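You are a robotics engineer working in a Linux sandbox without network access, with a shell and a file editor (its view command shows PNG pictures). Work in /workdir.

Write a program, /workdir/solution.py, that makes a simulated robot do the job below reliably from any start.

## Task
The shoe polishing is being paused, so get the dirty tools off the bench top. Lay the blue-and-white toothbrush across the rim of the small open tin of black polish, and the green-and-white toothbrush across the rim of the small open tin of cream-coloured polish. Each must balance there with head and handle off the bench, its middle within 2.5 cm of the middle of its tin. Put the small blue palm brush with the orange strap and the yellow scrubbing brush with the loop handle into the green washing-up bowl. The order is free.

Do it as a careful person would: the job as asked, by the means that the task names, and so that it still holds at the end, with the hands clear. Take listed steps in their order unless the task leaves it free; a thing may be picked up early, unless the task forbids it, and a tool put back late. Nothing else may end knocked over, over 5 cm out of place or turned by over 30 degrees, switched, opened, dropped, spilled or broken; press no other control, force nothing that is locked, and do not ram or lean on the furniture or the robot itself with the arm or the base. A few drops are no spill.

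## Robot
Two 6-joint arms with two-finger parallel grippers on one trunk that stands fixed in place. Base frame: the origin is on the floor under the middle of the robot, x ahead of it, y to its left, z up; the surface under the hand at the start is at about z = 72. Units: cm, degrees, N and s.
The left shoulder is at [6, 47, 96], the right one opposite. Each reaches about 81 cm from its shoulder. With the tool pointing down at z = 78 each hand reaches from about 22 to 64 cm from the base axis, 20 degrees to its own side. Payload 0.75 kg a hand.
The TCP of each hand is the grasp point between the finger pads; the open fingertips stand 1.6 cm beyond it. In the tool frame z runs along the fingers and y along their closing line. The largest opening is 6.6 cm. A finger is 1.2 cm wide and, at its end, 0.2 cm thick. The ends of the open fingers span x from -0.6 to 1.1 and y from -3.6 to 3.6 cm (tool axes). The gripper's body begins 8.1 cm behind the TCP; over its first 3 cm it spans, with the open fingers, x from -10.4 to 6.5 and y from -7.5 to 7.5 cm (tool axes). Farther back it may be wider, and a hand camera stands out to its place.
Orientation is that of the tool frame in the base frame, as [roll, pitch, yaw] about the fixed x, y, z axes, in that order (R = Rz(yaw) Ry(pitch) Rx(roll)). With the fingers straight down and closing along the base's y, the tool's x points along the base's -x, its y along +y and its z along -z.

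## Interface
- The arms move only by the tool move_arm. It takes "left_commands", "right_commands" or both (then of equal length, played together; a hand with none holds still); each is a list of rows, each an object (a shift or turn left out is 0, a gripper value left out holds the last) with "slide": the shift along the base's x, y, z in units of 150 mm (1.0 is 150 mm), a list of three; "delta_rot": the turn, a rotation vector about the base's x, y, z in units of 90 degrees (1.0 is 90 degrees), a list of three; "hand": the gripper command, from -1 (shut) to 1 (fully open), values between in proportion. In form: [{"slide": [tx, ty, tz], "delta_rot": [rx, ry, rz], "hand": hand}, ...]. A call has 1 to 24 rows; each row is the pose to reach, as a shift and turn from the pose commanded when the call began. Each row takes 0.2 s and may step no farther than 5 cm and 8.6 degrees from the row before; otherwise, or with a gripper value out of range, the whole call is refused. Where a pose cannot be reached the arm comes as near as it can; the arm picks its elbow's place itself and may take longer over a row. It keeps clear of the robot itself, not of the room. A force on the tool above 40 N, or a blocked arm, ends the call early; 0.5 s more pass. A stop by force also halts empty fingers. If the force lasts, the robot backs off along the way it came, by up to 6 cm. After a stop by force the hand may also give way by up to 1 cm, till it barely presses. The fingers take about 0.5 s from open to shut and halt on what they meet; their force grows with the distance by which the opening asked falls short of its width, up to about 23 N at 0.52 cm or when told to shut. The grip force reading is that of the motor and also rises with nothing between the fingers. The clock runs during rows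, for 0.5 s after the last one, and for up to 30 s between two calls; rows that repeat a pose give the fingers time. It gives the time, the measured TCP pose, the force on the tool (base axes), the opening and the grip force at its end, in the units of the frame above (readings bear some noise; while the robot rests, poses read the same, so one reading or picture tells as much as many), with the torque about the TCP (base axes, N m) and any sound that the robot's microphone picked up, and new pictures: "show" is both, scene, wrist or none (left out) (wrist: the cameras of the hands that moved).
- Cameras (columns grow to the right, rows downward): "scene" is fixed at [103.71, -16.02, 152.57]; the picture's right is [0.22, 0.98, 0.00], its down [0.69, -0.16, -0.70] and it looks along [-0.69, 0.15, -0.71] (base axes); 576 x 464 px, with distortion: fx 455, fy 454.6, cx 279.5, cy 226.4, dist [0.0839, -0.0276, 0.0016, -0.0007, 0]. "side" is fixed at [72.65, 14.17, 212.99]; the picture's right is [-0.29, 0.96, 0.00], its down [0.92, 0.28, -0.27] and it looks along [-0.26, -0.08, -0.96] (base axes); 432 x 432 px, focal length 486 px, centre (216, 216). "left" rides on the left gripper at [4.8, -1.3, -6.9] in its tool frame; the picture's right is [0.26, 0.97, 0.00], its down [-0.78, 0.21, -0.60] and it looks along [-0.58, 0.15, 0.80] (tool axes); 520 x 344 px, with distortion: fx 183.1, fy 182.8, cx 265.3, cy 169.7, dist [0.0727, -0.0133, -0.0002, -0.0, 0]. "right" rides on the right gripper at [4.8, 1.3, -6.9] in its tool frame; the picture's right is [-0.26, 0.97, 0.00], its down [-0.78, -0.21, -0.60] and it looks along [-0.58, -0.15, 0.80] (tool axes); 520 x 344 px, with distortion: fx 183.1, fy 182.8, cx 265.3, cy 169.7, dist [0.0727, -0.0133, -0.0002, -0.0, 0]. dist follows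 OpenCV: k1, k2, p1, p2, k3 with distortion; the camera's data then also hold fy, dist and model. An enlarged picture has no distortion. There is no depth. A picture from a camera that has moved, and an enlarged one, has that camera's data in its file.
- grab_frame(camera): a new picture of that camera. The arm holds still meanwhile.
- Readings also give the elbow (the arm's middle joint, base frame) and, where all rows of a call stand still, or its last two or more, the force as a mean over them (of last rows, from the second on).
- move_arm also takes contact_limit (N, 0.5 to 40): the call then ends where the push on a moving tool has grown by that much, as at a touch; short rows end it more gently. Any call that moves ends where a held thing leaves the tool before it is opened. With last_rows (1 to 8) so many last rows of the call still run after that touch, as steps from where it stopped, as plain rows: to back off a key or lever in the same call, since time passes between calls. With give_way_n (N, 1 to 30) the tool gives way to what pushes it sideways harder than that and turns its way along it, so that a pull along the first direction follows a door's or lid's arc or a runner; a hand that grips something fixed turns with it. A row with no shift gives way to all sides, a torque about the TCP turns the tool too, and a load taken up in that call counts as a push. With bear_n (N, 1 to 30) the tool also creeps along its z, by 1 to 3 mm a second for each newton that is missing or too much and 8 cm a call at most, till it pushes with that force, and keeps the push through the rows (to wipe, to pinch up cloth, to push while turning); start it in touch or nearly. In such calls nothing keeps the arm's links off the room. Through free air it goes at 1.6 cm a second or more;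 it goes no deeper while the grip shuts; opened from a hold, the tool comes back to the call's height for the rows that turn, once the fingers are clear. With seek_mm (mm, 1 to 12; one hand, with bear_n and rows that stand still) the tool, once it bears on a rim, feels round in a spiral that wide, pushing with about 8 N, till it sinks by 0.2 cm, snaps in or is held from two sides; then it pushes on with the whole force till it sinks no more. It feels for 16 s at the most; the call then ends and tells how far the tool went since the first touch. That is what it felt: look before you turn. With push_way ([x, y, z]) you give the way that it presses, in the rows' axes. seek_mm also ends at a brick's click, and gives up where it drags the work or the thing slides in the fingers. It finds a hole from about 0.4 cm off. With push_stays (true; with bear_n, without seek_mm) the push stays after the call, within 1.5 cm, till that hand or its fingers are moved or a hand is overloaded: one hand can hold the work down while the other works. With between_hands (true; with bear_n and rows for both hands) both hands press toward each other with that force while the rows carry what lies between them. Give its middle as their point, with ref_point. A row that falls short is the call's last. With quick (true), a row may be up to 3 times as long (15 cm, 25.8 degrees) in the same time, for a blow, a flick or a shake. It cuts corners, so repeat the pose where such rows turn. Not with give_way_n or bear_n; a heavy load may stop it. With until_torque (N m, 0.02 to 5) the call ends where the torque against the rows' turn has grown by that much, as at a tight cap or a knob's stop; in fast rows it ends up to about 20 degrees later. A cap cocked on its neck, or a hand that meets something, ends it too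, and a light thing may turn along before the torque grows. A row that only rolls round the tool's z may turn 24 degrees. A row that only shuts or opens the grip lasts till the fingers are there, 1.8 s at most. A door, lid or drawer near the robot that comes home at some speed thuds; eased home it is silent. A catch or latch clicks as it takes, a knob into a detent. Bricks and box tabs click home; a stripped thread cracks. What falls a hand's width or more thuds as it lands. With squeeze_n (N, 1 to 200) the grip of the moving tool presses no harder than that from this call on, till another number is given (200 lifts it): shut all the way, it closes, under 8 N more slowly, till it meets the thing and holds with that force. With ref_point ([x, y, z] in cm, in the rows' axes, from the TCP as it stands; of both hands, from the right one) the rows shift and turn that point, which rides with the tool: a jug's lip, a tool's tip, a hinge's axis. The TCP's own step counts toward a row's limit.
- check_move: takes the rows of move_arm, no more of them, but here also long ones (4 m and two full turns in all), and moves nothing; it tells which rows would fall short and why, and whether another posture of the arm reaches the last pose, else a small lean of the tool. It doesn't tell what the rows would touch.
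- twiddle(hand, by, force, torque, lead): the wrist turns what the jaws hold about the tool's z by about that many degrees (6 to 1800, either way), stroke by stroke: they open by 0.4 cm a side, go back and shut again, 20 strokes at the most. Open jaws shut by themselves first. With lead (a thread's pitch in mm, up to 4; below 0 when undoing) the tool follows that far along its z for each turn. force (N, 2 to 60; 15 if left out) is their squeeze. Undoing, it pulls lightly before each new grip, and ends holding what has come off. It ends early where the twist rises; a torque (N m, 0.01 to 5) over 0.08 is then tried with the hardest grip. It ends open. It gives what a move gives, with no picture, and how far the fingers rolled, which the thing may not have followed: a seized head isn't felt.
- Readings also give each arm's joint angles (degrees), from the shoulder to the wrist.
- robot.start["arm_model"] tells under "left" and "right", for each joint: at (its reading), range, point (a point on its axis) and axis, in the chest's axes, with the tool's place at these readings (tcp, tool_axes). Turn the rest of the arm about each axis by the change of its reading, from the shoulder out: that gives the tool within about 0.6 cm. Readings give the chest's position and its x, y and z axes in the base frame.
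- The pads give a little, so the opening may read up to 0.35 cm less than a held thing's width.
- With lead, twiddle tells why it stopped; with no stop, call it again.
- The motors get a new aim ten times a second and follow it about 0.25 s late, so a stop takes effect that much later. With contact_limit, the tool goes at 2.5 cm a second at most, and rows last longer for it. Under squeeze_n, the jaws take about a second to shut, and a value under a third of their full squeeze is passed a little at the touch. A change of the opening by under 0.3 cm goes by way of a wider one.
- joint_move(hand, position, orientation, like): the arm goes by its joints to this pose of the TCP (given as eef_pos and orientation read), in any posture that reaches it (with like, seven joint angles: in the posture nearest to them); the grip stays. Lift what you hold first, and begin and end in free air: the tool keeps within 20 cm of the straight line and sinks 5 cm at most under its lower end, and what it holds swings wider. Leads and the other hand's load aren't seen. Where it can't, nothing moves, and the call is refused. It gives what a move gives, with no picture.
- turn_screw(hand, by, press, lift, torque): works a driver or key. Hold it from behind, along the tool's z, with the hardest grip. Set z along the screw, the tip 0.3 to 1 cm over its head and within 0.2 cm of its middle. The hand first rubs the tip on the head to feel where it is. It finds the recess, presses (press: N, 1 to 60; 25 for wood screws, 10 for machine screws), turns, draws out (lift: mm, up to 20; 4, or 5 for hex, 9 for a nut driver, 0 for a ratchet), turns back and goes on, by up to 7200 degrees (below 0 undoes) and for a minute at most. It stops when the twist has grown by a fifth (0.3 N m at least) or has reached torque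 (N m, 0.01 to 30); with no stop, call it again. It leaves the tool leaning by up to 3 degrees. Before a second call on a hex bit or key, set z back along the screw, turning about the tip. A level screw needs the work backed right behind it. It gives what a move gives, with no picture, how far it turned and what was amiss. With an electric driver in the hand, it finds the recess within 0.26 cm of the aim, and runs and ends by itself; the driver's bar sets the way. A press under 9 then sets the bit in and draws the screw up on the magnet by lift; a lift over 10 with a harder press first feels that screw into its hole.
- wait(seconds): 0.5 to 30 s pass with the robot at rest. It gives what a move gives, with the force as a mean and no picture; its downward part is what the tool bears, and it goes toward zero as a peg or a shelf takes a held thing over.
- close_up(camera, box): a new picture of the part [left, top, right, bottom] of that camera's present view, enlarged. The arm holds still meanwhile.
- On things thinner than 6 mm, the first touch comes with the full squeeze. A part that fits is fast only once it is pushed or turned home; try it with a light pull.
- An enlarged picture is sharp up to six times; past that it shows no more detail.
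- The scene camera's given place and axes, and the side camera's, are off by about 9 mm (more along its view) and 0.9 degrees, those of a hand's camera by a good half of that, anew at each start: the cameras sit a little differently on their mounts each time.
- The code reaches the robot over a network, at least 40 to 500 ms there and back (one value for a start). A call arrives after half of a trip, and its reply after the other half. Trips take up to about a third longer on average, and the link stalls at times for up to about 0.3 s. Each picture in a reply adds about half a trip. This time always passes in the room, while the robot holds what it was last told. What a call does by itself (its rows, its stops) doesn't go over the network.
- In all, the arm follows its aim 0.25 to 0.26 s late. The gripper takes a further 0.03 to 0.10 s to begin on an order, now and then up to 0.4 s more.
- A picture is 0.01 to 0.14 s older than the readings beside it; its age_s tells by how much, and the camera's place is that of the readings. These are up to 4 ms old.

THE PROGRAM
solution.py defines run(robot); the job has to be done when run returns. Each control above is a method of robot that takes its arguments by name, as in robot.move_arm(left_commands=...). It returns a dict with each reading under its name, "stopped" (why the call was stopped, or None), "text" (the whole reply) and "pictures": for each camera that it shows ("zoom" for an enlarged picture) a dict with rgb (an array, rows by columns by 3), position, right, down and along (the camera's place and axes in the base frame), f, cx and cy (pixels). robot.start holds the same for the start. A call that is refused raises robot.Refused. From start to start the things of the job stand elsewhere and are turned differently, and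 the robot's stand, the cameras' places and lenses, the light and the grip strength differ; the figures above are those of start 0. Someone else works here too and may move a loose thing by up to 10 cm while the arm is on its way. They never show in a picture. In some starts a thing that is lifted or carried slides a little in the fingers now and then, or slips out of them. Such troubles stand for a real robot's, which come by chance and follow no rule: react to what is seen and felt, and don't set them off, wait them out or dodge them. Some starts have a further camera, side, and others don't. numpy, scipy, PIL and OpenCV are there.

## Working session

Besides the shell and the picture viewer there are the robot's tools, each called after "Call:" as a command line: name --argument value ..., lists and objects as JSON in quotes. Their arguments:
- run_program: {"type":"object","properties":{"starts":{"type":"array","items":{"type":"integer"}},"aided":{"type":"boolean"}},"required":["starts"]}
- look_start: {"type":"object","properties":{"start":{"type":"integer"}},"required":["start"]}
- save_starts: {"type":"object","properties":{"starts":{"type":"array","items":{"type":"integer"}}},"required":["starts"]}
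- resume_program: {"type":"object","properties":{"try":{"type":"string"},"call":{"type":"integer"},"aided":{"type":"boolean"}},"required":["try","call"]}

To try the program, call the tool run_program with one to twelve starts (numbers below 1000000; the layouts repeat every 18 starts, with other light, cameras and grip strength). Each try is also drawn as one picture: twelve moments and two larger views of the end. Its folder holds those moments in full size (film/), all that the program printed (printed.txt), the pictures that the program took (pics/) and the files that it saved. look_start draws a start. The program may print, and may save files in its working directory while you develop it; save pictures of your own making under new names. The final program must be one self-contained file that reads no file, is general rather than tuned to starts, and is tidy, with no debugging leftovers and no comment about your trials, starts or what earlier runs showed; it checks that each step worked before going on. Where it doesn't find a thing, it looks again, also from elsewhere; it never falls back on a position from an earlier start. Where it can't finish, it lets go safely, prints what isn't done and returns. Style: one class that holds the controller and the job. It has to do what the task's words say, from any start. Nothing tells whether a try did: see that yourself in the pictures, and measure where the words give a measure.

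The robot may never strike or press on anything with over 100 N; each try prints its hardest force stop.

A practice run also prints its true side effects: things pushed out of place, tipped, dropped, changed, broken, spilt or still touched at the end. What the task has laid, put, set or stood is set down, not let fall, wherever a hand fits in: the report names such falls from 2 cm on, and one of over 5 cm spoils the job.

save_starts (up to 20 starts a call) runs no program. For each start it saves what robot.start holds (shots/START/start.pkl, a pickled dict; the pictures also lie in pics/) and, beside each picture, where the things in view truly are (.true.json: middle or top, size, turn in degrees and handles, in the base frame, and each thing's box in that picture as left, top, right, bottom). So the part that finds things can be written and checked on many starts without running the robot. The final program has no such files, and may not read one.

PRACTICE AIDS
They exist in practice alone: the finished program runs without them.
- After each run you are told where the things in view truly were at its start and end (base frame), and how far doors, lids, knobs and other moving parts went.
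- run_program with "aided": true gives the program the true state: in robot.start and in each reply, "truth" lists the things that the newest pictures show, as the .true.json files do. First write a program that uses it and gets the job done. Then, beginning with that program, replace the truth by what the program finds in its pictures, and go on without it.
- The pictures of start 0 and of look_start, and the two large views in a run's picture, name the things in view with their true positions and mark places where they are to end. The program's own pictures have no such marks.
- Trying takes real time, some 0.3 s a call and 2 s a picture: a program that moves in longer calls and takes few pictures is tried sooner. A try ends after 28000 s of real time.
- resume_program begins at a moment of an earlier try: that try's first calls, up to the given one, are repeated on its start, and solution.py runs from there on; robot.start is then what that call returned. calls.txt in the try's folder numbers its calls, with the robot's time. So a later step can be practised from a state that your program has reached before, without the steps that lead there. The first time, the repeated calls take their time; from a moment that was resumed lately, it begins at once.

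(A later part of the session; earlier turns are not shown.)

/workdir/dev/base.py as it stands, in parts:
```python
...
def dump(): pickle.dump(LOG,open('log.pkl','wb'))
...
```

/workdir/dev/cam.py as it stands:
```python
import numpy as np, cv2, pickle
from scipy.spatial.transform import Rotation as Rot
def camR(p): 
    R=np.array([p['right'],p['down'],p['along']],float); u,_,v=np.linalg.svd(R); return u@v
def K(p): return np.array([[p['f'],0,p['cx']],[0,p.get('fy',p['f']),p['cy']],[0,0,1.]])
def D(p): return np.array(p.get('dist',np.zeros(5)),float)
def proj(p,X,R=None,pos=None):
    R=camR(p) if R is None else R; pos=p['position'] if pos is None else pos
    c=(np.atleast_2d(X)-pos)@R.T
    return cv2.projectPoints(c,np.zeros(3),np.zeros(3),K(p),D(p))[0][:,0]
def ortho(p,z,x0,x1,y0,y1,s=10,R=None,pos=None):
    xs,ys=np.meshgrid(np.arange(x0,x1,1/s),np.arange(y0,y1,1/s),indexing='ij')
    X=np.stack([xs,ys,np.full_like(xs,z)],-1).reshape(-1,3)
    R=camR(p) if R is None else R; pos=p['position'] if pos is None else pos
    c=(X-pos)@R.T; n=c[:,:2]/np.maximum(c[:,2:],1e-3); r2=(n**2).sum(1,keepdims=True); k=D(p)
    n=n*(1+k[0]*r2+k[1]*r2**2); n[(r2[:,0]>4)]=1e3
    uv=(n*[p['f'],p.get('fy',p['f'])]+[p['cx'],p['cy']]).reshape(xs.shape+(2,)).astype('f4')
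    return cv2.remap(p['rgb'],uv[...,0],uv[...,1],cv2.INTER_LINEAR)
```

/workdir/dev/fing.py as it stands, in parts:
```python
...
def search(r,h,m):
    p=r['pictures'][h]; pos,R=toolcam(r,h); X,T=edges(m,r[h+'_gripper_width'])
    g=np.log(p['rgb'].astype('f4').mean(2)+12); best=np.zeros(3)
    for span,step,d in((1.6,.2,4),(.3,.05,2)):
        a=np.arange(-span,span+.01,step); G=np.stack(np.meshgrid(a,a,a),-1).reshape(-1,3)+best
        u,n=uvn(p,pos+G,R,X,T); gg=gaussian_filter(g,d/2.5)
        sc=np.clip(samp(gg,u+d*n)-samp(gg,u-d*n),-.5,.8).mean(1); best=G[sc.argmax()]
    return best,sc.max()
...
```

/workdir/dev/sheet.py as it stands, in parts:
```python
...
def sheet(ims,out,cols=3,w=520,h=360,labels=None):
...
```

Call:
run_program --starts '[2,15]' --aided true

```text
start 2: the program ran to its end; ended at 64 s after 36 calls; force stops 0; side effects: none; picture: runs/004_start2/film.png
truly, at the start (base frame, cm): toothbrush middle [48.2, 28.6, 72.8], turned -90.0 degrees; tin of black polish middle [58.8, 21.6, 73.0], turned 86.0 degrees; toothbrush middle [51.5, -40.2, 72.8], turned -90.0 degrees; tin of clear polish middle [65.9, -26.3, 73.0], turned 106.0 degrees; blue palm brush middle [31.4, 27.0, 73.4], turned -176.0 degrees; washing up bowl middle [37.5, -6.1, 79.5], turned -92.0 degrees; scrubbing brush middle [34.7, -47.8, 76.2], turned -91.0 degrees
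truly, at the end (base frame, cm): toothbrush middle [48.2, 28.6, 72.8], turned -90.0 degrees; tin of black polish middle [58.8, 21.6, 73.0], turned 86.0 degrees; toothbrush middle [51.5, -40.2, 72.8], turned -90.0 degrees; tin of clear polish middle [65.9, -26.3, 73.0], turned 106.0 degrees; blue palm brush middle [31.4, 27.0, 73.4], turned -176.0 degrees; washing up bowl middle [37.5, -6.1, 79.5], turned -92.0 degrees; scrubbing brush middle [34.7, -47.8, 76.2], turned -91.0 degrees; shoe cleaner spray trigger middle [61.0, -53.1, 90.0], turned to -0.0 degrees (shut 0.0, open 20.0)
truly, parts that move: shoe cleaner spray trigger turns from 0 (shut) to 20 (open) degrees: -0 at the start, -0 to -0 on the way, -0 at the end
 6.61 0.0 None
lookleft left t 16.7 err [-0.37 -0.16 -1.51] rot [-0.3  2.9  0.1] F [-1.8, -1.1, -10.1] w 6.61 0.1 None
lookleft left t 19.7 err [0.15 0.05 0.04] rot [-2.5  2.3  0.3] F [-2.0, -1.3, -10.6] w 6.61 0.0 None
lookleft left t 21.4 err [-0.16  0.32  0.91] rot [ 1.2 -1.1 -0.7] F [-14.5, 5.5, -6.2] w 6.61 0.1 None
lookleft left t 23.6 err [ 0.23 -0.07 -0.05] rot [ 1.1  0.2 -0.4] F [-16.2, 7.9, -6.1] w 6.61 0.0 None
lookleft left t 25.4 err [ 0.24 -0.25  0.13] rot [0.2 0.5 0.6] F [7.6, -9.4, 4.5] w 6.61 0.1 None
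lookleft left t 28.6 err [-0.52  0.14 -0.13] rot [ 1.6 -0.1 -0.5] F [-13.7, 4.1, -5.4] w 6.61 0.0 None
lookleft left t 30.6 err [ 0.24  0.09 -0.08] rot [-0.3  0.5  0.5] F [-17.4, 17.4, -9.4] w 6.61 0.1 None
lookleft left t 32.8 err [ 0.37 -0.55 -0.03] rot [-0.5  0.9 -0.1] F [10.3, -7.6, 5.8] w 6.61 0.1 None
lookright right t 34.2 err [ 0.07  0.16 -0.12] rot [-0.3  0.7  0. ] F [11.3, 8.3, 4.2] w 6.61 0.1 None
lookright right t 35.9 err [-0.18 -0.26  0.85] rot [ 1.  -1.   0.1] F [-0.7, 1.1, 6.6] w 6.61 0.1 None
lookright right t 37.1 err [ 0.11 -0.02  0.09] rot [ 0.4 -0.2  0. ] F [1.6, -0.8, 7.5] w 6.61 0.1 None
lookright right t 38.1 err [-0.54 -0.33 -1.39] rot [-1.3  1.6 -0.2] F [2.4, -0.9, -9.7] w 6.61 0.1 None
lookright right t 39.7 err [-0.03  0.37  0.68] rot [ 0.8 -1.3  0. ] F [-12.1, -4.4, -2.8] w 6.61 0.0 None
lookright right t 40.9 err [ 0.05  0.11 -0.04] rot [ 0.2  0.4 -0.3] F [-15.4, -4.6, -4.4] w 6.61 0.0 None
lookright right t 43.9 err [ 0.51 -0.2  -0.95] rot [-1.8  2.   0.7] F [16.6, 8.2, 1.3] w 6.61 0.0 None
lookright right t 45.1 err [-0.06 -0.04  1.46] rot [ 1.  -1.8 -0.4] F [1.4, 0.6, 6.1] w 6.61 0.0 None
lookright right t 48.1 err [-0.26  0.29 -1.6 ] rot [ 0.2  2.5 -0.1] F [1.9, 0.5, -9.4] w 6.61 0.0 None
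lookright right t 51.2 err [ 0.17 -0.07  0.28] rot [ 2.3  2.1 -0.1] F [-0.7, 0.9, -8.0] w 6.61 0.0 None
lookright right t 53.0 err [-0.17 -0.28  1.  ] rot [-0.9 -1.4  0.3] F [-12.8, -5.4, -5.5] w 6.61 0.1 None
lookright right t 55.2 err [ 0.11 -0.02 -0.1 ] rot [-0.8  0.1  0.7] F [-15.2, -6.4, -4.5] w 6.61 0.0 None
lookright right t 57.0 err [ 0.27  0.22 -0.19] rot [-0.2  1.1 -0.7] F [7.1, 8.9, 3.1] w 6.61 0.0 None
lookright right t 60.0 err [-0.47 -0.16  0.19] rot [-2.  -0.7  0.5] F [-12.4, -3.5, -4.0] w 6.61 0.0 None
lookright right t 62.1 err [ 0.32 -0.14 -0.29] rot [ 0.3  0.5 -0.9] F [-15.0, -17.1, -8.2] w 6.61 0.1 None
lookright right t 64.4 err [ 0.32  0.55 -0.15] rot [-0.2  1.2  0.4] F [10.8, 9.1, 4.2] w 6.61 0.1 None

start 15: the program ran to its end; ended at 66 s after 36 calls; force stops 0; side effects: none; picture: runs/004_start15/film.png
truly, at the start (base frame, cm): toothbrush middle [46.2, 42.6, 72.8], turned -90.0 degrees; tin of black polish middle [53.9, 34.8, 73.0], turned -11.0 degrees; toothbrush middle [45.4, -43.3, 72.8], turned -90.0 degrees; tin of clear polish middle [57.8, -25.5, 73.0], turned 95.0 degrees; blue palm brush middle [38.1, 37.6, 73.4], turned -153.0 degrees; washing up bowl middle [34.5, 3.2, 79.5], turned 96.0 degrees; scrubbing brush middle [29.9, -32.5, 76.2], turned 129.0 degrees; bamboo lacing stick middle [62.0, 17.5, 72.2], turned 65.0 degrees
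truly, at the end (base frame, cm): toothbrush middle [46.2, 42.6, 72.8], turned -90.0 degrees; tin of black polish middle [53.9, 34.8, 73.0], turned -11.0 degrees; toothbrush middle [45.4, -43.3, 72.8], turned -90.0 degrees; tin of clear polish middle [57.8, -25.5, 73.0], turned 95.0 degrees; blue palm brush middle [38.1, 37.6, 73.4], turned -153.0 degrees; washing up bowl middle [34.5, 3.2, 79.5], turned 96.0 degrees; scrubbing brush middle [29.9, -32.5, 76.2], turned 129.0 degrees; shoe cleaner spray trigger middle [55.9, -48.1, 90.0], turned to -0.0 degrees (shut 0.0, open 20.0); shoe cleaner spray middle [57.0, -51.0, 83.2], turned -70.0 degrees
truly, parts that move: shoe cleaner spray trigger turns from 0 (shut) to 20 (open) degrees: -0 at the start, -0 to -0 on the way, -0 at the end
t [-0.6 -1.7  0.1] F [2.1, -0.6, 7.3] w 6.63 0.0 None
lookleft left t 17.0 err [-0.29 -0.24 -1.72] rot [-0.2  2.7  0.3] F [0.3, 0.1, -9.7] w 6.63 0.1 None
lookleft left t 20.0 err [0.21 0.08 0.11] rot [-2.3  2.3  0.1] F [-0.4, -0.9, -9.0] w 6.63 0.0 None
lookleft left t 21.7 err [-0.16  0.27  0.99] rot [ 1.1 -1.2 -0.7] F [-13.6, 5.1, -5.9] w 6.63 0.0 None
lookleft left t 23.9 err [ 0.21 -0.02  0.08] rot [ 1.2 -0.1 -0.3] F [-15.9, 7.5, -6.1] w 6.63 0.0 None
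lookleft left t 25.8 err [ 0.18 -0.19 -0.01] rot [0.2 1.  0.5] F [7.4, -9.8, 4.6] w 6.63 0.1 None
lookleft left t 29.0 err [-0.51  0.08 -0.18] rot [ 1.8 -0.4 -0.4] F [-13.3, 3.9, -5.6] w 6.63 0.1 None
lookleft left t 31.1 err [ 0.21  0.17 -0.06] rot [-0.3  0.5  0.8] F [-14.7, 17.2, -9.9] w 6.63 0.1 None
lookleft left t 33.3 err [ 0.51 -0.52 -0.15] rot [-0.1  1.  -0.3] F [11.0, -8.5, 7.0] w 6.63 0.0 None
lookright right t 35.4 err [0.06 0.28 0.13] rot [ 0.1  0.7 -0. ] F [10.3, 8.0, 6.0] w 6.6 0.1 None
lookright right t 37.0 err [-0.29 -0.14  0.81] rot [ 1.1 -1.   0.1] F [0.9, 2.8, 6.4] w 6.6 0.1 None
lookright right t 38.3 err [ 0.06 -0.19 -0.01] rot [-0.1  0.  -0.2] F [3.0, 0.7, 6.2] w 6.6 0.1 None
lookright right t 39.5 err [-0.45 -0.39 -1.26] rot [-1.2  1.7 -0.1] F [-1.1, -1.3, -10.0] w 6.6 0.1 None
lookright right t 41.2 err [-0.12  0.08  0.54] rot [ 0.8 -1.   0.2] F [-13.7, -5.4, -3.6] w 6.6 0.0 None
lookright right t 42.4 err [ 0.1   0.15 -0.11] rot [0.3 0.  0.1] F [-16.8, -6.2, -5.7] w 6.6 0.1 None
lookright right t 45.6 err [ 0.62  0.08 -0.57] rot [-1.7  1.6 -0.1] F [15.0, 7.2, 2.0] w 6.6 0.0 None
lookright right t 46.9 err [0.   0.14 1.44] rot [ 0.4 -1.4 -0.4] F [3.5, 1.8, 6.1] w 6.6 0.0 None
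lookright right t 50.0 err [-0.39  0.03 -1.64] rot [ 0.4  3.  -0. ] F [-1.8, 0.7, -9.3] w 6.6 0.0 None
lookright right t 53.0 err [ 0.15 -0.06  0.06] rot [2.4 2.2 0.1] F [-1.0, 1.1, -9.6] w 6.6 0.0 None
lookright right t 54.6 err [-0.21 -0.18  0.96] rot [-1.1 -1.2  0.4] F [-14.5, -5.2, -7.1] w 6.6 0.1 None
lookright right t 56.9 err [ 0.23 -0.03 -0.07] rot [-0.9  0.2  0.5] F [-18.4, -6.3, -6.6] w 6.6 0.1 None
lookright right t 58.8 err [0.36 0.34 0.1 ] rot [-0.1  0.6 -0.7] F [5.9, 8.4, 6.3] w 6.6 0.0 None
lookright right t 61.8 err [-0.55 -0.33 -0.07] rot [-1.9 -0.3  0.3] F [-14.1, -3.0, -5.2] w 6.6 0.1 None
lookright right t 64.0 err [ 0.47  0.05 -0.32] rot [ 0.3  0.5 -0.5] F [-18.0, -19.5, -10.9] w 6.6 0.0 None
lookright right t 66.2 err [0.21 0.4  0.06] rot [0.1 1.  0.2] F [11.1, 9.4, 5.0] w 6.6 0.0 None
```

```bash
cd /workdir; cat > dev/reg.py <<'E'
import sys,json; sys.path.insert(0,'dev')
from cam import *; from sheet import sheet
import fing
from scipy.optimize import least_squares
M=[0.85,-0.22,-1.07,1.52,1.07,-0.13]
S=8
def hp(im):
    g=np.log(im.astype('f4').mean(2)+8); d=cv2.GaussianBlur(g,(0,0),1.2)-cv2.GaussianBlur(g,(0,0),5)
    return np.clip(d,-.08,.08)
def match(a,b,valid,rng,box):
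    out=[];h=24
    for i in range(h+rng,a.shape[0]-h-rng,10):
        for j in range(h+rng,a.shape[1]-h-rng,10):
            if not valid[i-h:i+h,j-h:j+h].all(): continue
            r=cv2.matchTemplate(b[i-h-rng:i+h+rng,j-h-rng:j+h+rng],a[i-h:i+h,j-h:j+h],cv2.TM_CCOEFF_NORMED)
            _,m,_,l=cv2.minMaxLoc(r)
            if m>.45 and 0<l[0]<2*rng and 0<l[1]<2*rng: out.append((box[0]+i/S,box[2]+j/S,box[0]+(i+l[1]-rng)/S,box[2]+(j+l[0]-rng)/S))
    return np.array(out)
def register(p,pos,R,ref,box):
    n=0
    for rng,thr in((50,3),(14,2),(6,1.)):
        im=ortho(p,72,*box,S,R=R,pos=pos); valid=im.mean(2)>40
        m=match(hp(im),ref,valid,rng,box)
        if len(m)<12: return None
        uv=proj(p,np.c_[m[:,:2],np.full(len(m),72.)],R,pos); X=np.c_[m[:,2:],np.full(len(m),72.)]
        ok,rv,tv,inl=cv2.solvePnPRansac(X,uv,K(p),D(p),Rot.from_matrix(R).as_rotvec().copy(),-R@pos,True,2000,thr,flags=cv2.SOLVEPNP_IPPE if 0 else cv2.SOLVEPNP_ITERATIVE)
        if not ok: return None
        R=Rot.from_rotvec(rv.ravel()).as_matrix(); pos=-R.T@tv.ravel(); n=len(inl)
    return pos,R,n
if __name__=='__main__':
  np.set_printoptions(suppress=True,precision=1,linewidth=200)
  ims=[];OUT=[]
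  for run in sys.argv[1:]:
    L=pickle.load(open(f'runs/{run}/log.pkl','rb')); refs=[r['pictures']['zoom'] for t,r in L if t=='ref']
    for k,h in enumerate(('right','left')):
        box=(15,85,-70,0) if k==0 else (15,85,0,70)
        t,_=fing.search(L[0][1],h,M)
        ref=ortho(refs[k],72,*box,S); im=ref[:,:,::-1].copy()
        for x in L[0][1]['truth']:
            if x['name']=='toothbrush' or 'tin' in x['name']: cv2.circle(im,(int((x['centre'][1]-box[2])*S),int((x['centre'][0]-box[0])*S)),3,(0,0,255),-1)
        ims.append(im); ref=hp(ref)
        for tag,r in L:
            if tag!='look'+h: continue
            p=r['pictures'][h]; P=np.array(r[h+'_eef_pos']);R=Rot.from_euler('xyz',r[h+'_orientation'],degrees=True).as_matrix()
            pos=p['position']+R@t; o=register(p,pos,camR(p),ref,box)
            if o is None or o[2]<25: print(h,P,'--'); continue
            dR=o[1].T@camR(p); w=Rot.from_matrix(dR).as_rotvec(degrees=True); tcp=o[0]+dR@(P-pos)
            print(h,P,np.array(r[h+'_orientation']).round(),o[2],'dtcp',tcp-P,'rot base',w,'tool',w@R)
            OUT.append((run,h,r[h+'_joint angles'],P,R,tcp-P,w,o[2]))
  sheet(ims,'dev/a.png',4,400,400); pickle.dump(OUT,open('dev/reg.pkl','wb'))
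E
time python3 dev/reg.py 004_start2 004_start15
```

```text
right [ 30.1 -29.8 104.9] [-180.   -1. -180.] 50 dtcp [ 3.6  4.4 -2.2] rot base [-5.8 -0.1 -0.4] tool [ 5.8 -0.1  0.4]
right [ 29.8 -32.3  92.8] --
right [ 28.1 -32.   86.1] --
right [ 27.5 -32.3  90.6] [-179.   -2.  180.] 36 dtcp [ 3.6  1.9 -1.4] rot base [-2.6  0.5  2.9] tool [ 2.7  0.4 -2.8]
right [ 40.  -31.6  95.7] [ 179.    1. -180.] 27 dtcp [ 2.8  2.7 -1.4] rot base [-3.9  1.8  1.6] tool [ 3.9  1.8 -1.6]
right [ 48.  -31.9  98. ] [180.  -0. 180.] 43 dtcp [ 9.4 -2.6 -1. ] rot base [ 6.9 19.7  4.1] tool [-6.8 19.7 -4.1]
right [ 40.5 -28.2  97. ] --
right [ 39.9 -28.   91.5] [178.  -1.  90.] 30 dtcp [-0.9  2.4 20.9] rot base [17.1 -1.6  5. ] tool [-1.4 17.2 -4.5]
right [ 39.7 -44.7  96.4] [180.  -2. 180.] 33 dtcp [ 3.2  4.  -1.7] rot base [-4.4  2.5  0.3] tool [ 4.4  2.5 -0.1]
right [ 40.2 -48.1 100.3] [178.   2. -90.] 35 dtcp [ 5.2 22.1 14.9] rot base [-37.5   7.3   3.6] tool [-7.3 37.6 -1.9]
right [ 41.8 -35.3 101. ] [-178.   -0. -120.] 43 dtcp [ 2.5  2.6 -0.7] rot base [-3.6  1.7  1.8] tool [ 0.3  3.9 -2. ]
right [ 40.1 -30.   99.9] [-179.  -20. -180.] 52 dtcp [ 1.   2.7 -1.9] rot base [-4.3 -2.5  2.2] tool [ 4.8 -2.4 -0.5]
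right [ 25.3 -29.8  99.8] --
right [ 39.5 -30.2 100.2] [179. -18.  91.] 33 dtcp [ 5.4 -5.   1.9] rot base [12.3  6.8  2.4] tool [ 7.1 12.4 -0.1]
right [ 40.3 -10.1 102.7] [-180.   -0.  119.] 52 dtcp [-2.3 -2.4  5.7] rot base [ 6.1 -2.3  4.2] tool [-4.9  4.2 -4.3]
right [ 30.3 -29.4 104.8] [-180.   -1. -180.] 42 dtcp [-0.3  0.   2.5] rot base [-0.6 -0.3  3. ] tool [ 0.7 -0.3 -3. ]
left [ 30.1  29.8 105.3] [ 180.   -1. -180.] 90 dtcp [11.5 -2.1  0.2] rot base [ 8.6 14.2 -2.7] tool [-8.7 14.2  2.7]
left [29.8 32.2 92.8] [-179.    1. -180.] 46 dtcp [9.  2.3 2.6] rot base [-0.1 16.9 -5.9] tool [ 0.3 17.1  5.5]
left [28.1 32.1 86. ] --
left [27.5 32.3 90.7] [179.  -2. 180.] 49 dtcp [6.6 2.7 2.3] rot base [-0.5 12.6 -7.9] tool [ 0.3 12.4  8.2]
left [40.  31.8 95.5] [-179.    1. -180.] 40 dtcp [ 8.2  3.3 -1.1] rot base [-2.  16.6 -5.4] tool [ 2.1 16.7  5.2]
left [48.  31.9 97.8] --
left [40.6 28.1 97.4] [178.   2. -90.] 29 dtcp [ 1.8  0.9 -0.6] rot base [ 5.5 -0.5 -4.3] tool [ 0.6 -5.6  4.1]
left [39.9 28.  91.4] --
left [39.6 44.8 96.5] [-180.   -3. -180.] 102 dtcp [ 1.9  0.3 -0.6] rot base [ 4.8  2.3 -3.6] tool [-4.9  2.3  3.3]
left [ 40.1  48.  100. ] [-178.    2.   90.] 41 dtcp [ 1.3 -0.6  0. ] rot base [ 6.3  2.2 -3. ] tool [2.3 6.4 2.7]
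left [ 41.8  35.3 100.9] [178.  -0. 119.] 39 dtcp [ 4.4  7.6 -3.9] rot base [-10.9   5.6  -6.7] tool [10.1 -6.9  6.7]
left [ 40.2  29.9 100. ] [ 179.  -20. -180.] 117 dtcp [ 2.4  0.7 -1.1] rot base [ 4.9  0.7 -3.9] tool [-5.9  0.7  2. ]
left [ 25.2  29.8 100.1] [ 180.   20. -180.] 71 dtcp [34.4  8.3  1. ] rot base [-11.2  55.3  -5.3] tool [11.9 55.4  1.7]
left [39.5 30.1 99.9] [-180.  -18.  -90.] 56 dtcp [ 1.2  0.4 -1.5] rot base [ 7.  -0.6 -5.4] tool [-1.2 -7.   5.3]
left [ 40.2  10.1 102.9] [ 180.   -0. -120.] 32 dtcp [ 2.3 17.8  0.4] rot base [-24.6  -1.5  -5.1] tool [13.4 20.6  5.3]
left [ 30.4  29.4 105. ] [-180.   -1.  180.] 81 dtcp [14.   3.   1.5] rot base [ 0.3 18.3 -4. ] tool [-0.3 18.3  3.8]
right [ 30.1 -29.7 105.1] [180.  -1. 180.] 90 dtcp [10.1 -4.5  1.5] rot base [13.5 18.3 -1.2] tool [-13.5  18.3   1.1]
right [ 29.7 -32.1  92.8] [ 179.    1. -180.] 39 dtcp [ 8.3 -3.   4. ] rot base [12.8 22.1 -3.2] tool [-12.7  22.    3.8]
right [ 28.1 -32.2  86. ] [-180.    0.  180.] 26 dtcp [ 6.7  8.4 20.3] rot base [ -1.1  31.  -17.5] tool [ 1.2 31.  17.5]
right [ 27.6 -32.4  90.7] [-179.   -2.  180.] 37 dtcp [ 2.5 -1.2  1.9] rot base [11.   8.6 -5.1] tool [-11.1   8.8   4.6]
right [ 39.9 -31.9  95.5] [ 179.    1. -180.] 40 dtcp [13.4 -1.6 -1.2] rot base [ 9.1 33.3 -5.7] tool [-9.1 33.2  6.4]
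right [ 48.1 -31.9  97.9] [ 180.    0. -180.] 33 dtcp [11.7 -2.  -4. ] rot base [10.  28.1 -3.8] tool [-10.   28.1   3.9]
right [ 40.6 -27.9  97.4] [-178.    2.   90.] 39 dtcp [ 0.4  0.3 -0.4] rot base [ 5.4  0.2 -2.8] tool [0.3 5.5 2.7]
right [ 40.  -27.9  91.4] [179.  -0.  90.] 42 dtcp [-0.3  0.7 -0.5] rot base [ 4.3 -0.8 -2.6] tool [-0.8  4.2  2.7]
right [ 39.6 -45.   96.4] [180.  -3. 180.] 39 dtcp [10.2 -2.2 -1.8] rot base [ 9.6 22.  -4. ] tool [-9.8 22.   3.7]
right [ 40.1 -48.1 100.1] [178.   2. -90.] 54 dtcp [ 0.3  0.5 -0.1] rot base [ 3.5 -2.6 -2.4] tool [ 2.8 -3.6  2.2]
right [ 41.8 -35.2 101. ] [-178.   -0. -120.] 102 dtcp [-0.9  0.9 -0.5] rot base [ 4.9 -1.8 -2.6] tool [-0.9 -5.1  2.8]
right [ 40.2 -30.   99.9] [-179.  -20. -180.] 51 dtcp [ 3.1  0.2 -2.6] rot base [ 4.5  6.4 -2.7] tool [-5.2  6.4  0.9]
right [ 25.4 -29.7 100.1] [-180.   19.  179.] 34 dtcp [ 1.6 -2.   1.1] rot base [10.2  8.1 -1.5] tool [-9.1  8.3  4.7]
right [ 39.5 -30.3  99.9] [180. -18.  90.] 166 dtcp [-0.2  0.3 -0.5] rot base [ 4.1 -1.8 -2.5] tool [-2.5  4.   1.8]
right [ 40.5  -9.9 102.7] [-180.   -0.  120.] 55 dtcp [ 4.3 -1.7  0.3] rot base [ 8.6  8.9 -3.8] tool [ 3.4 11.9  3.7]
right [ 30.2 -29.6 105.1] [ 180.   -1. -180.] 55 dtcp [11.3 -1.9  2.4] rot base [ 9.2 20.2 -2. ] tool [-9.3 20.2  1.8]
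left [ 30.   29.9 105.2] [180.  -0. 180.] 67 dtcp [-0.7 -1.   0.1] rot base [-0.3  1.6  0.2] tool [ 0.3  1.6 -0.2]
left [29.9 32.  92.8] --
left [28.1 32.  86. ] [-180.    0. -180.] 28 dtcp [-2.3 -1.7  1. ] rot base [3.  0.2 1.3] tool [-3.   0.2 -1.3]
left [27.5 32.4 90.6] [ 179.   -2. -180.] 26 dtcp [-0.3 -1.2  0.4] rot base [-0.6  2.   1.2] tool [ 0.6  2.  -1.1]
left [40.  31.9 95.5] --
left [48.  31.9 98. ] --
left [40.5 28.1 97.2] --
left [39.8 27.9 91.5] [-178.   -1.  -90.] 33 dtcp [-3.7  7.9  6.2] rot base [-25.9  -3.3  -0.2] tool [ 3.3 25.9 -0.5]
left [39.7 44.8 96.3] [-180.   -3. -180.] 37 dtcp [-1.5 -1.1 -0.4] rot base [-1.  -0.7  0. ] tool [ 1.  -0.7  0. ]
left [ 40.2  48.1 100.1] [-178.    2.   90.] 47 dtcp [ 0.5 -6.9 -0.4] rot base [10.4  2.7  0.4] tool [ 2.6 10.4 -0.9]
left [ 41.8  35.3 101. ] [178.  -0. 119.] 57 dtcp [ 4.  -6.2  7.2] rot base [ 9.1 12.   3.4] tool [ 6.  13.9 -3. ]
left [ 40.2  30.  100.1] [ 179.  -20. -180.] 93 dtcp [ 0.  -0.4  0.2] rot base [-1.8  2.6 -0.2] tool [1.6 2.5 0.8]
left [ 25.2  29.8 100. ] [ 180.   19. -180.] 26 dtcp [-0.3  4.8 -3.8] rot base [-5.9 -1.6 -4.2] tool [ 7.  -1.6  2.1]
left [39.5 30.1 99.8] [-180.  -18.  -90.] 149 dtcp [-0.9 -1.  -0.4] rot base [-0.7  0.8 -0.6] tool [-0.9  0.7  0.3]
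left [ 40.2  10.2 102.9] [ 180.   -0. -119.] 59 dtcp [-0.2 -0.5  0.2] rot base [-0.7  2.   0.1] tool [-1.4  1.6 -0.1]
left [ 30.5  29.5 104.8] [-180.   -1.  180.] 56 dtcp [ 0.4 -1.1  1.7] rot base [-1.   4.2  1.8] tool [ 1.   4.2 -1.8]
real	7m16.396s
user	7m34.280s
sys	0m8.227s
```

```bash
cd /workdir; cat > dev/col.py <<'E'
import sys,json; sys.path.insert(0,'dev')
from cam import *; from sheet import sheet
def chroma(rgb):
    l=np.log(rgb.astype('f4')+6); return np.stack([l[...,0]-l[...,1],l[...,2]-l[...,1]],-1), l.mean(-1)
def ref(p):
    im=ortho(p,72,24,62,-55,55,2).reshape(-1,3); c,l=chroma(im); ok=(im.min(1)>45)&(np.abs(c).max(1)<.4)&(im.max(1)<220)
    m=np.median(c[ok],0)
    for r in(.15,.08,.05): k=ok&(np.linalg.norm(c-m,axis=1)<r); m=np.median(c[k],0)
    return m,np.median(l[k])
if __name__=='__main__':
  np.set_printoptions(suppress=True,precision=2,linewidth=200)
  for run in ('002_start0','004_start2'):
    for h in('left','right','scene'):
        print(run,h,np.array([np.r_[ref(r['pictures'][h])] for t,r in pickle.load(open(f'runs/{run}/log.pkl','rb')) if h in r.get('pictures',{})])[:9].T)
  P=np.full((2,700,700,3),255,'u1')
  for i in range(18):
    s=pickle.load(open(f'shots/{i}/start.pkl','rb'))
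    print(i,[np.r_[ref(s['pictures'][c])] for c in s['pictures']])
E
python3 dev/col.py 2>&1 | sed 's/array//g'
```

```text
002_start0 left [[ 0.08  0.08  0.08  0.08  0.08  0.07  0.08]
 [-0.13 -0.13 -0.13 -0.13 -0.13 -0.13 -0.13]
 [ 4.69  4.63  4.75  4.68  4.73  4.74  4.71]]
002_start0 right [[-0.11 -0.1  -0.1  -0.11 -0.11 -0.11 -0.11]
 [-0.01  0.    0.    0.    0.    0.    0.  ]
 [ 4.81  4.91  4.9   4.91  4.89  4.85  4.88]]
002_start0 scene [[-0.1  -0.1  -0.1  -0.1  -0.1 ]
 [-0.01 -0.01 -0.01 -0.01 -0.01]
 [ 4.75  4.71  4.71  4.75  4.73]]
004_start2 left [[-0.08 -0.07 -0.07 -0.07 -0.07 -0.07 -0.07 -0.07 -0.08]
 [-0.04 -0.03 -0.03 -0.03 -0.03 -0.03 -0.03 -0.03 -0.03]
 [ 4.64  4.65  4.76  4.83  4.79  4.84  4.78  4.81  4.77]]
004_start2 right [[-0.04 -0.04 -0.05 -0.05 -0.05 -0.04 -0.04 -0.04 -0.04]
 [-0.03 -0.03 -0.03 -0.03 -0.03 -0.03 -0.03 -0.03 -0.03]
 [ 5.11  5.09  5.05  5.04  5.03  5.05  5.06  5.07  5.05]]
004_start2 scene [[-0.08]
 [-0.02]
 [ 4.92]]
0 [([-0.1 , -0.01,  4.75], dtype=float32), ([-0.11, -0.01,  4.81], dtype=float32), ([ 0.08, -0.13,  4.69], dtype=float32), ([-0.09, -0.02,  4.69], dtype=float32)]
1 [([-0.1 ,  0.04,  4.56], dtype=float32), ([-0.11,  0.06,  5.  ], dtype=float32), ([-0.14,  0.06,  4.65], dtype=float32), ([-0.15,  0.06,  4.78], dtype=float32)]
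2 [([-0.08, -0.02,  4.92], dtype=float32), ([-0.04, -0.03,  5.11], dtype=float32), ([-0.08, -0.04,  4.64], dtype=float32), ([-0.07, -0.03,  4.77], dtype=float32)]
3 [([-0.13,  0.02,  4.53], dtype=float32), ([-0.09,  0.03,  4.66], dtype=float32), ([-0.09,  0.01,  4.71], dtype=float32), ([-0.11,  0.01,  4.59], dtype=float32)]
4 [([-0.12,  0.02,  4.7 ], dtype=float32), ([-0.1 ,  0.02,  4.85], dtype=float32), ([-0.14, -0.01,  4.81], dtype=float32), ([-0.15,  0.05,  4.67], dtype=float32)]
5 [([-0.17,  0.06,  4.84], dtype=float32), ([-0.16,  0.06,  5.  ], dtype=float32), ([-0.17,  0.07,  4.73], dtype=float32), ([-0.19,  0.09,  4.8 ], dtype=float32)]
6 [([-0.1 ,  0.01,  4.72], dtype=float32), ([-0.08,  0.  ,  4.86], dtype=float32), ([-0.09,  0.  ,  4.58], dtype=float32), ([-0.08,  0.  ,  4.8 ], dtype=float32)]
7 [([-0.09, -0.01,  4.81], dtype=float32), ([-0.12, -0.02,  4.8 ], dtype=float32), ([-0.11, -0.01,  4.52], dtype=float32), ([-0.05, -0.04,  4.83], dtype=float32)]
8 [([-0.08, -0.02,  4.95], dtype=float32), ([-0.08, -0.02,  4.86], dtype=float32), ([-0.14, -0.01,  4.66], dtype=float32), ([ 0.06, -0.09,  4.89], dtype=float32)]
9 [([-0.12,  0.04,  5.02], dtype=float32), ([-0.09,  0.01,  4.86], dtype=float32), ([-0.09,  0.  ,  4.87], dtype=float32), ([-0.13,  0.03,  4.88], dtype=float32)]
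10 [([-0.09,  0.01,  4.76], dtype=float32), ([-0.06, -0.01,  5.02], dtype=float32), ([-0.21,  0.06,  4.58], dtype=float32), ([-0.07, -0.01,  4.68], dtype=float32)]
11 [([-0.14,  0.06,  4.56], dtype=float32), ([-0.13,  0.06,  4.83], dtype=float32), ([-0.12,  0.03,  4.71], dtype=float32), ([-0.12,  0.05,  4.57], dtype=float32)]
12 [([-0.17,  0.07,  4.75], dtype=float32), ([-0.11,  0.04,  4.96], dtype=float32), ([-0.14,  0.07,  4.73], dtype=float32), ([-0.14,  0.07,  4.69], dtype=float32)]
13 [([-0.15,  0.05,  4.89], dtype=float32), ([-0.14,  0.04,  4.83], dtype=float32), ([-0.15,  0.05,  4.61], dtype=float32), ([-0.1 ,  0.06,  4.82], dtype=float32)]
14 [([-0.15,  0.01,  4.69], dtype=float32), ([-0.13,  0.01,  4.94], dtype=float32), ([-0.11, -0.01,  4.79], dtype=float32), ([-0.1 ,  0.  ,  4.76], dtype=float32)]
15 [([-0.07,  0.  ,  4.75], dtype=float32), ([-0.11,  0.05,  4.87], dtype=float32), ([-0.14,  0.04,  4.5 ], dtype=float32), ([-0.13,  0.05,  4.89], dtype=float32)]
16 [([-0.11,  0.  ,  4.74], dtype=float32), ([-0.08, -0.01,  4.94], dtype=float32), ([-0.16,  0.03,  4.7 ], dtype=float32), ([-0.13,  0.03,  4.73], dtype=float32)]
17 [([-0.09, -0.02,  4.9 ], dtype=float32), ([-0.12,  0.  ,  4.96], dtype=float32), ([-0.13, -0.01,  4.64], dtype=float32), ([-0.13,  0.01,  4.93], dtype=float32)]
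```

```bash
cd /workdir; cat > dev/t7.py <<'E'
import sys,json; sys.path.insert(0,'dev')
from col import *
from cam import *
np.set_printoptions(suppress=True,precision=2,linewidth=200)
import collections
V=collections.defaultdict(list)
def samp(p,X,m,l0):
    u=proj(p,X).round().astype(int); c,l=chroma(cv2.GaussianBlur(p['rgb'],(0,0),.7)); H,W=l.shape
    u=u[(u[:,0]>0)&(u[:,0]<W)&(u[:,1]>0)&(u[:,1]<H)]
    return np.c_[c[u[:,1],u[:,0]]-m,l[u[:,1],u[:,0]]-l0]
ims=[]
for i in range(18):
    s=pickle.load(open(f'shots/{i}/start.pkl','rb'))
    for cam in (('scene','left','right')[i%3],):
        p=s['pictures'][cam]; m,l0=ref(p)
        c,l=chroma(cv2.GaussianBlur(p['rgb'],(0,0),.8)); c=c-m
        v=np.stack([c[...,1],0*l,c[...,0]],-1); v-=v.mean(-1,keepdims=True)
        im=np.clip(128+v*450,0,255).astype('u1')
        if cam=='scene': im=im[110:]
        if i<12 or i==15: ims.append(im)
sheet(ims[:12],'dev/a.png',3,520,330)
E
python3 dev/t7.py
```

```text
(no output)
```

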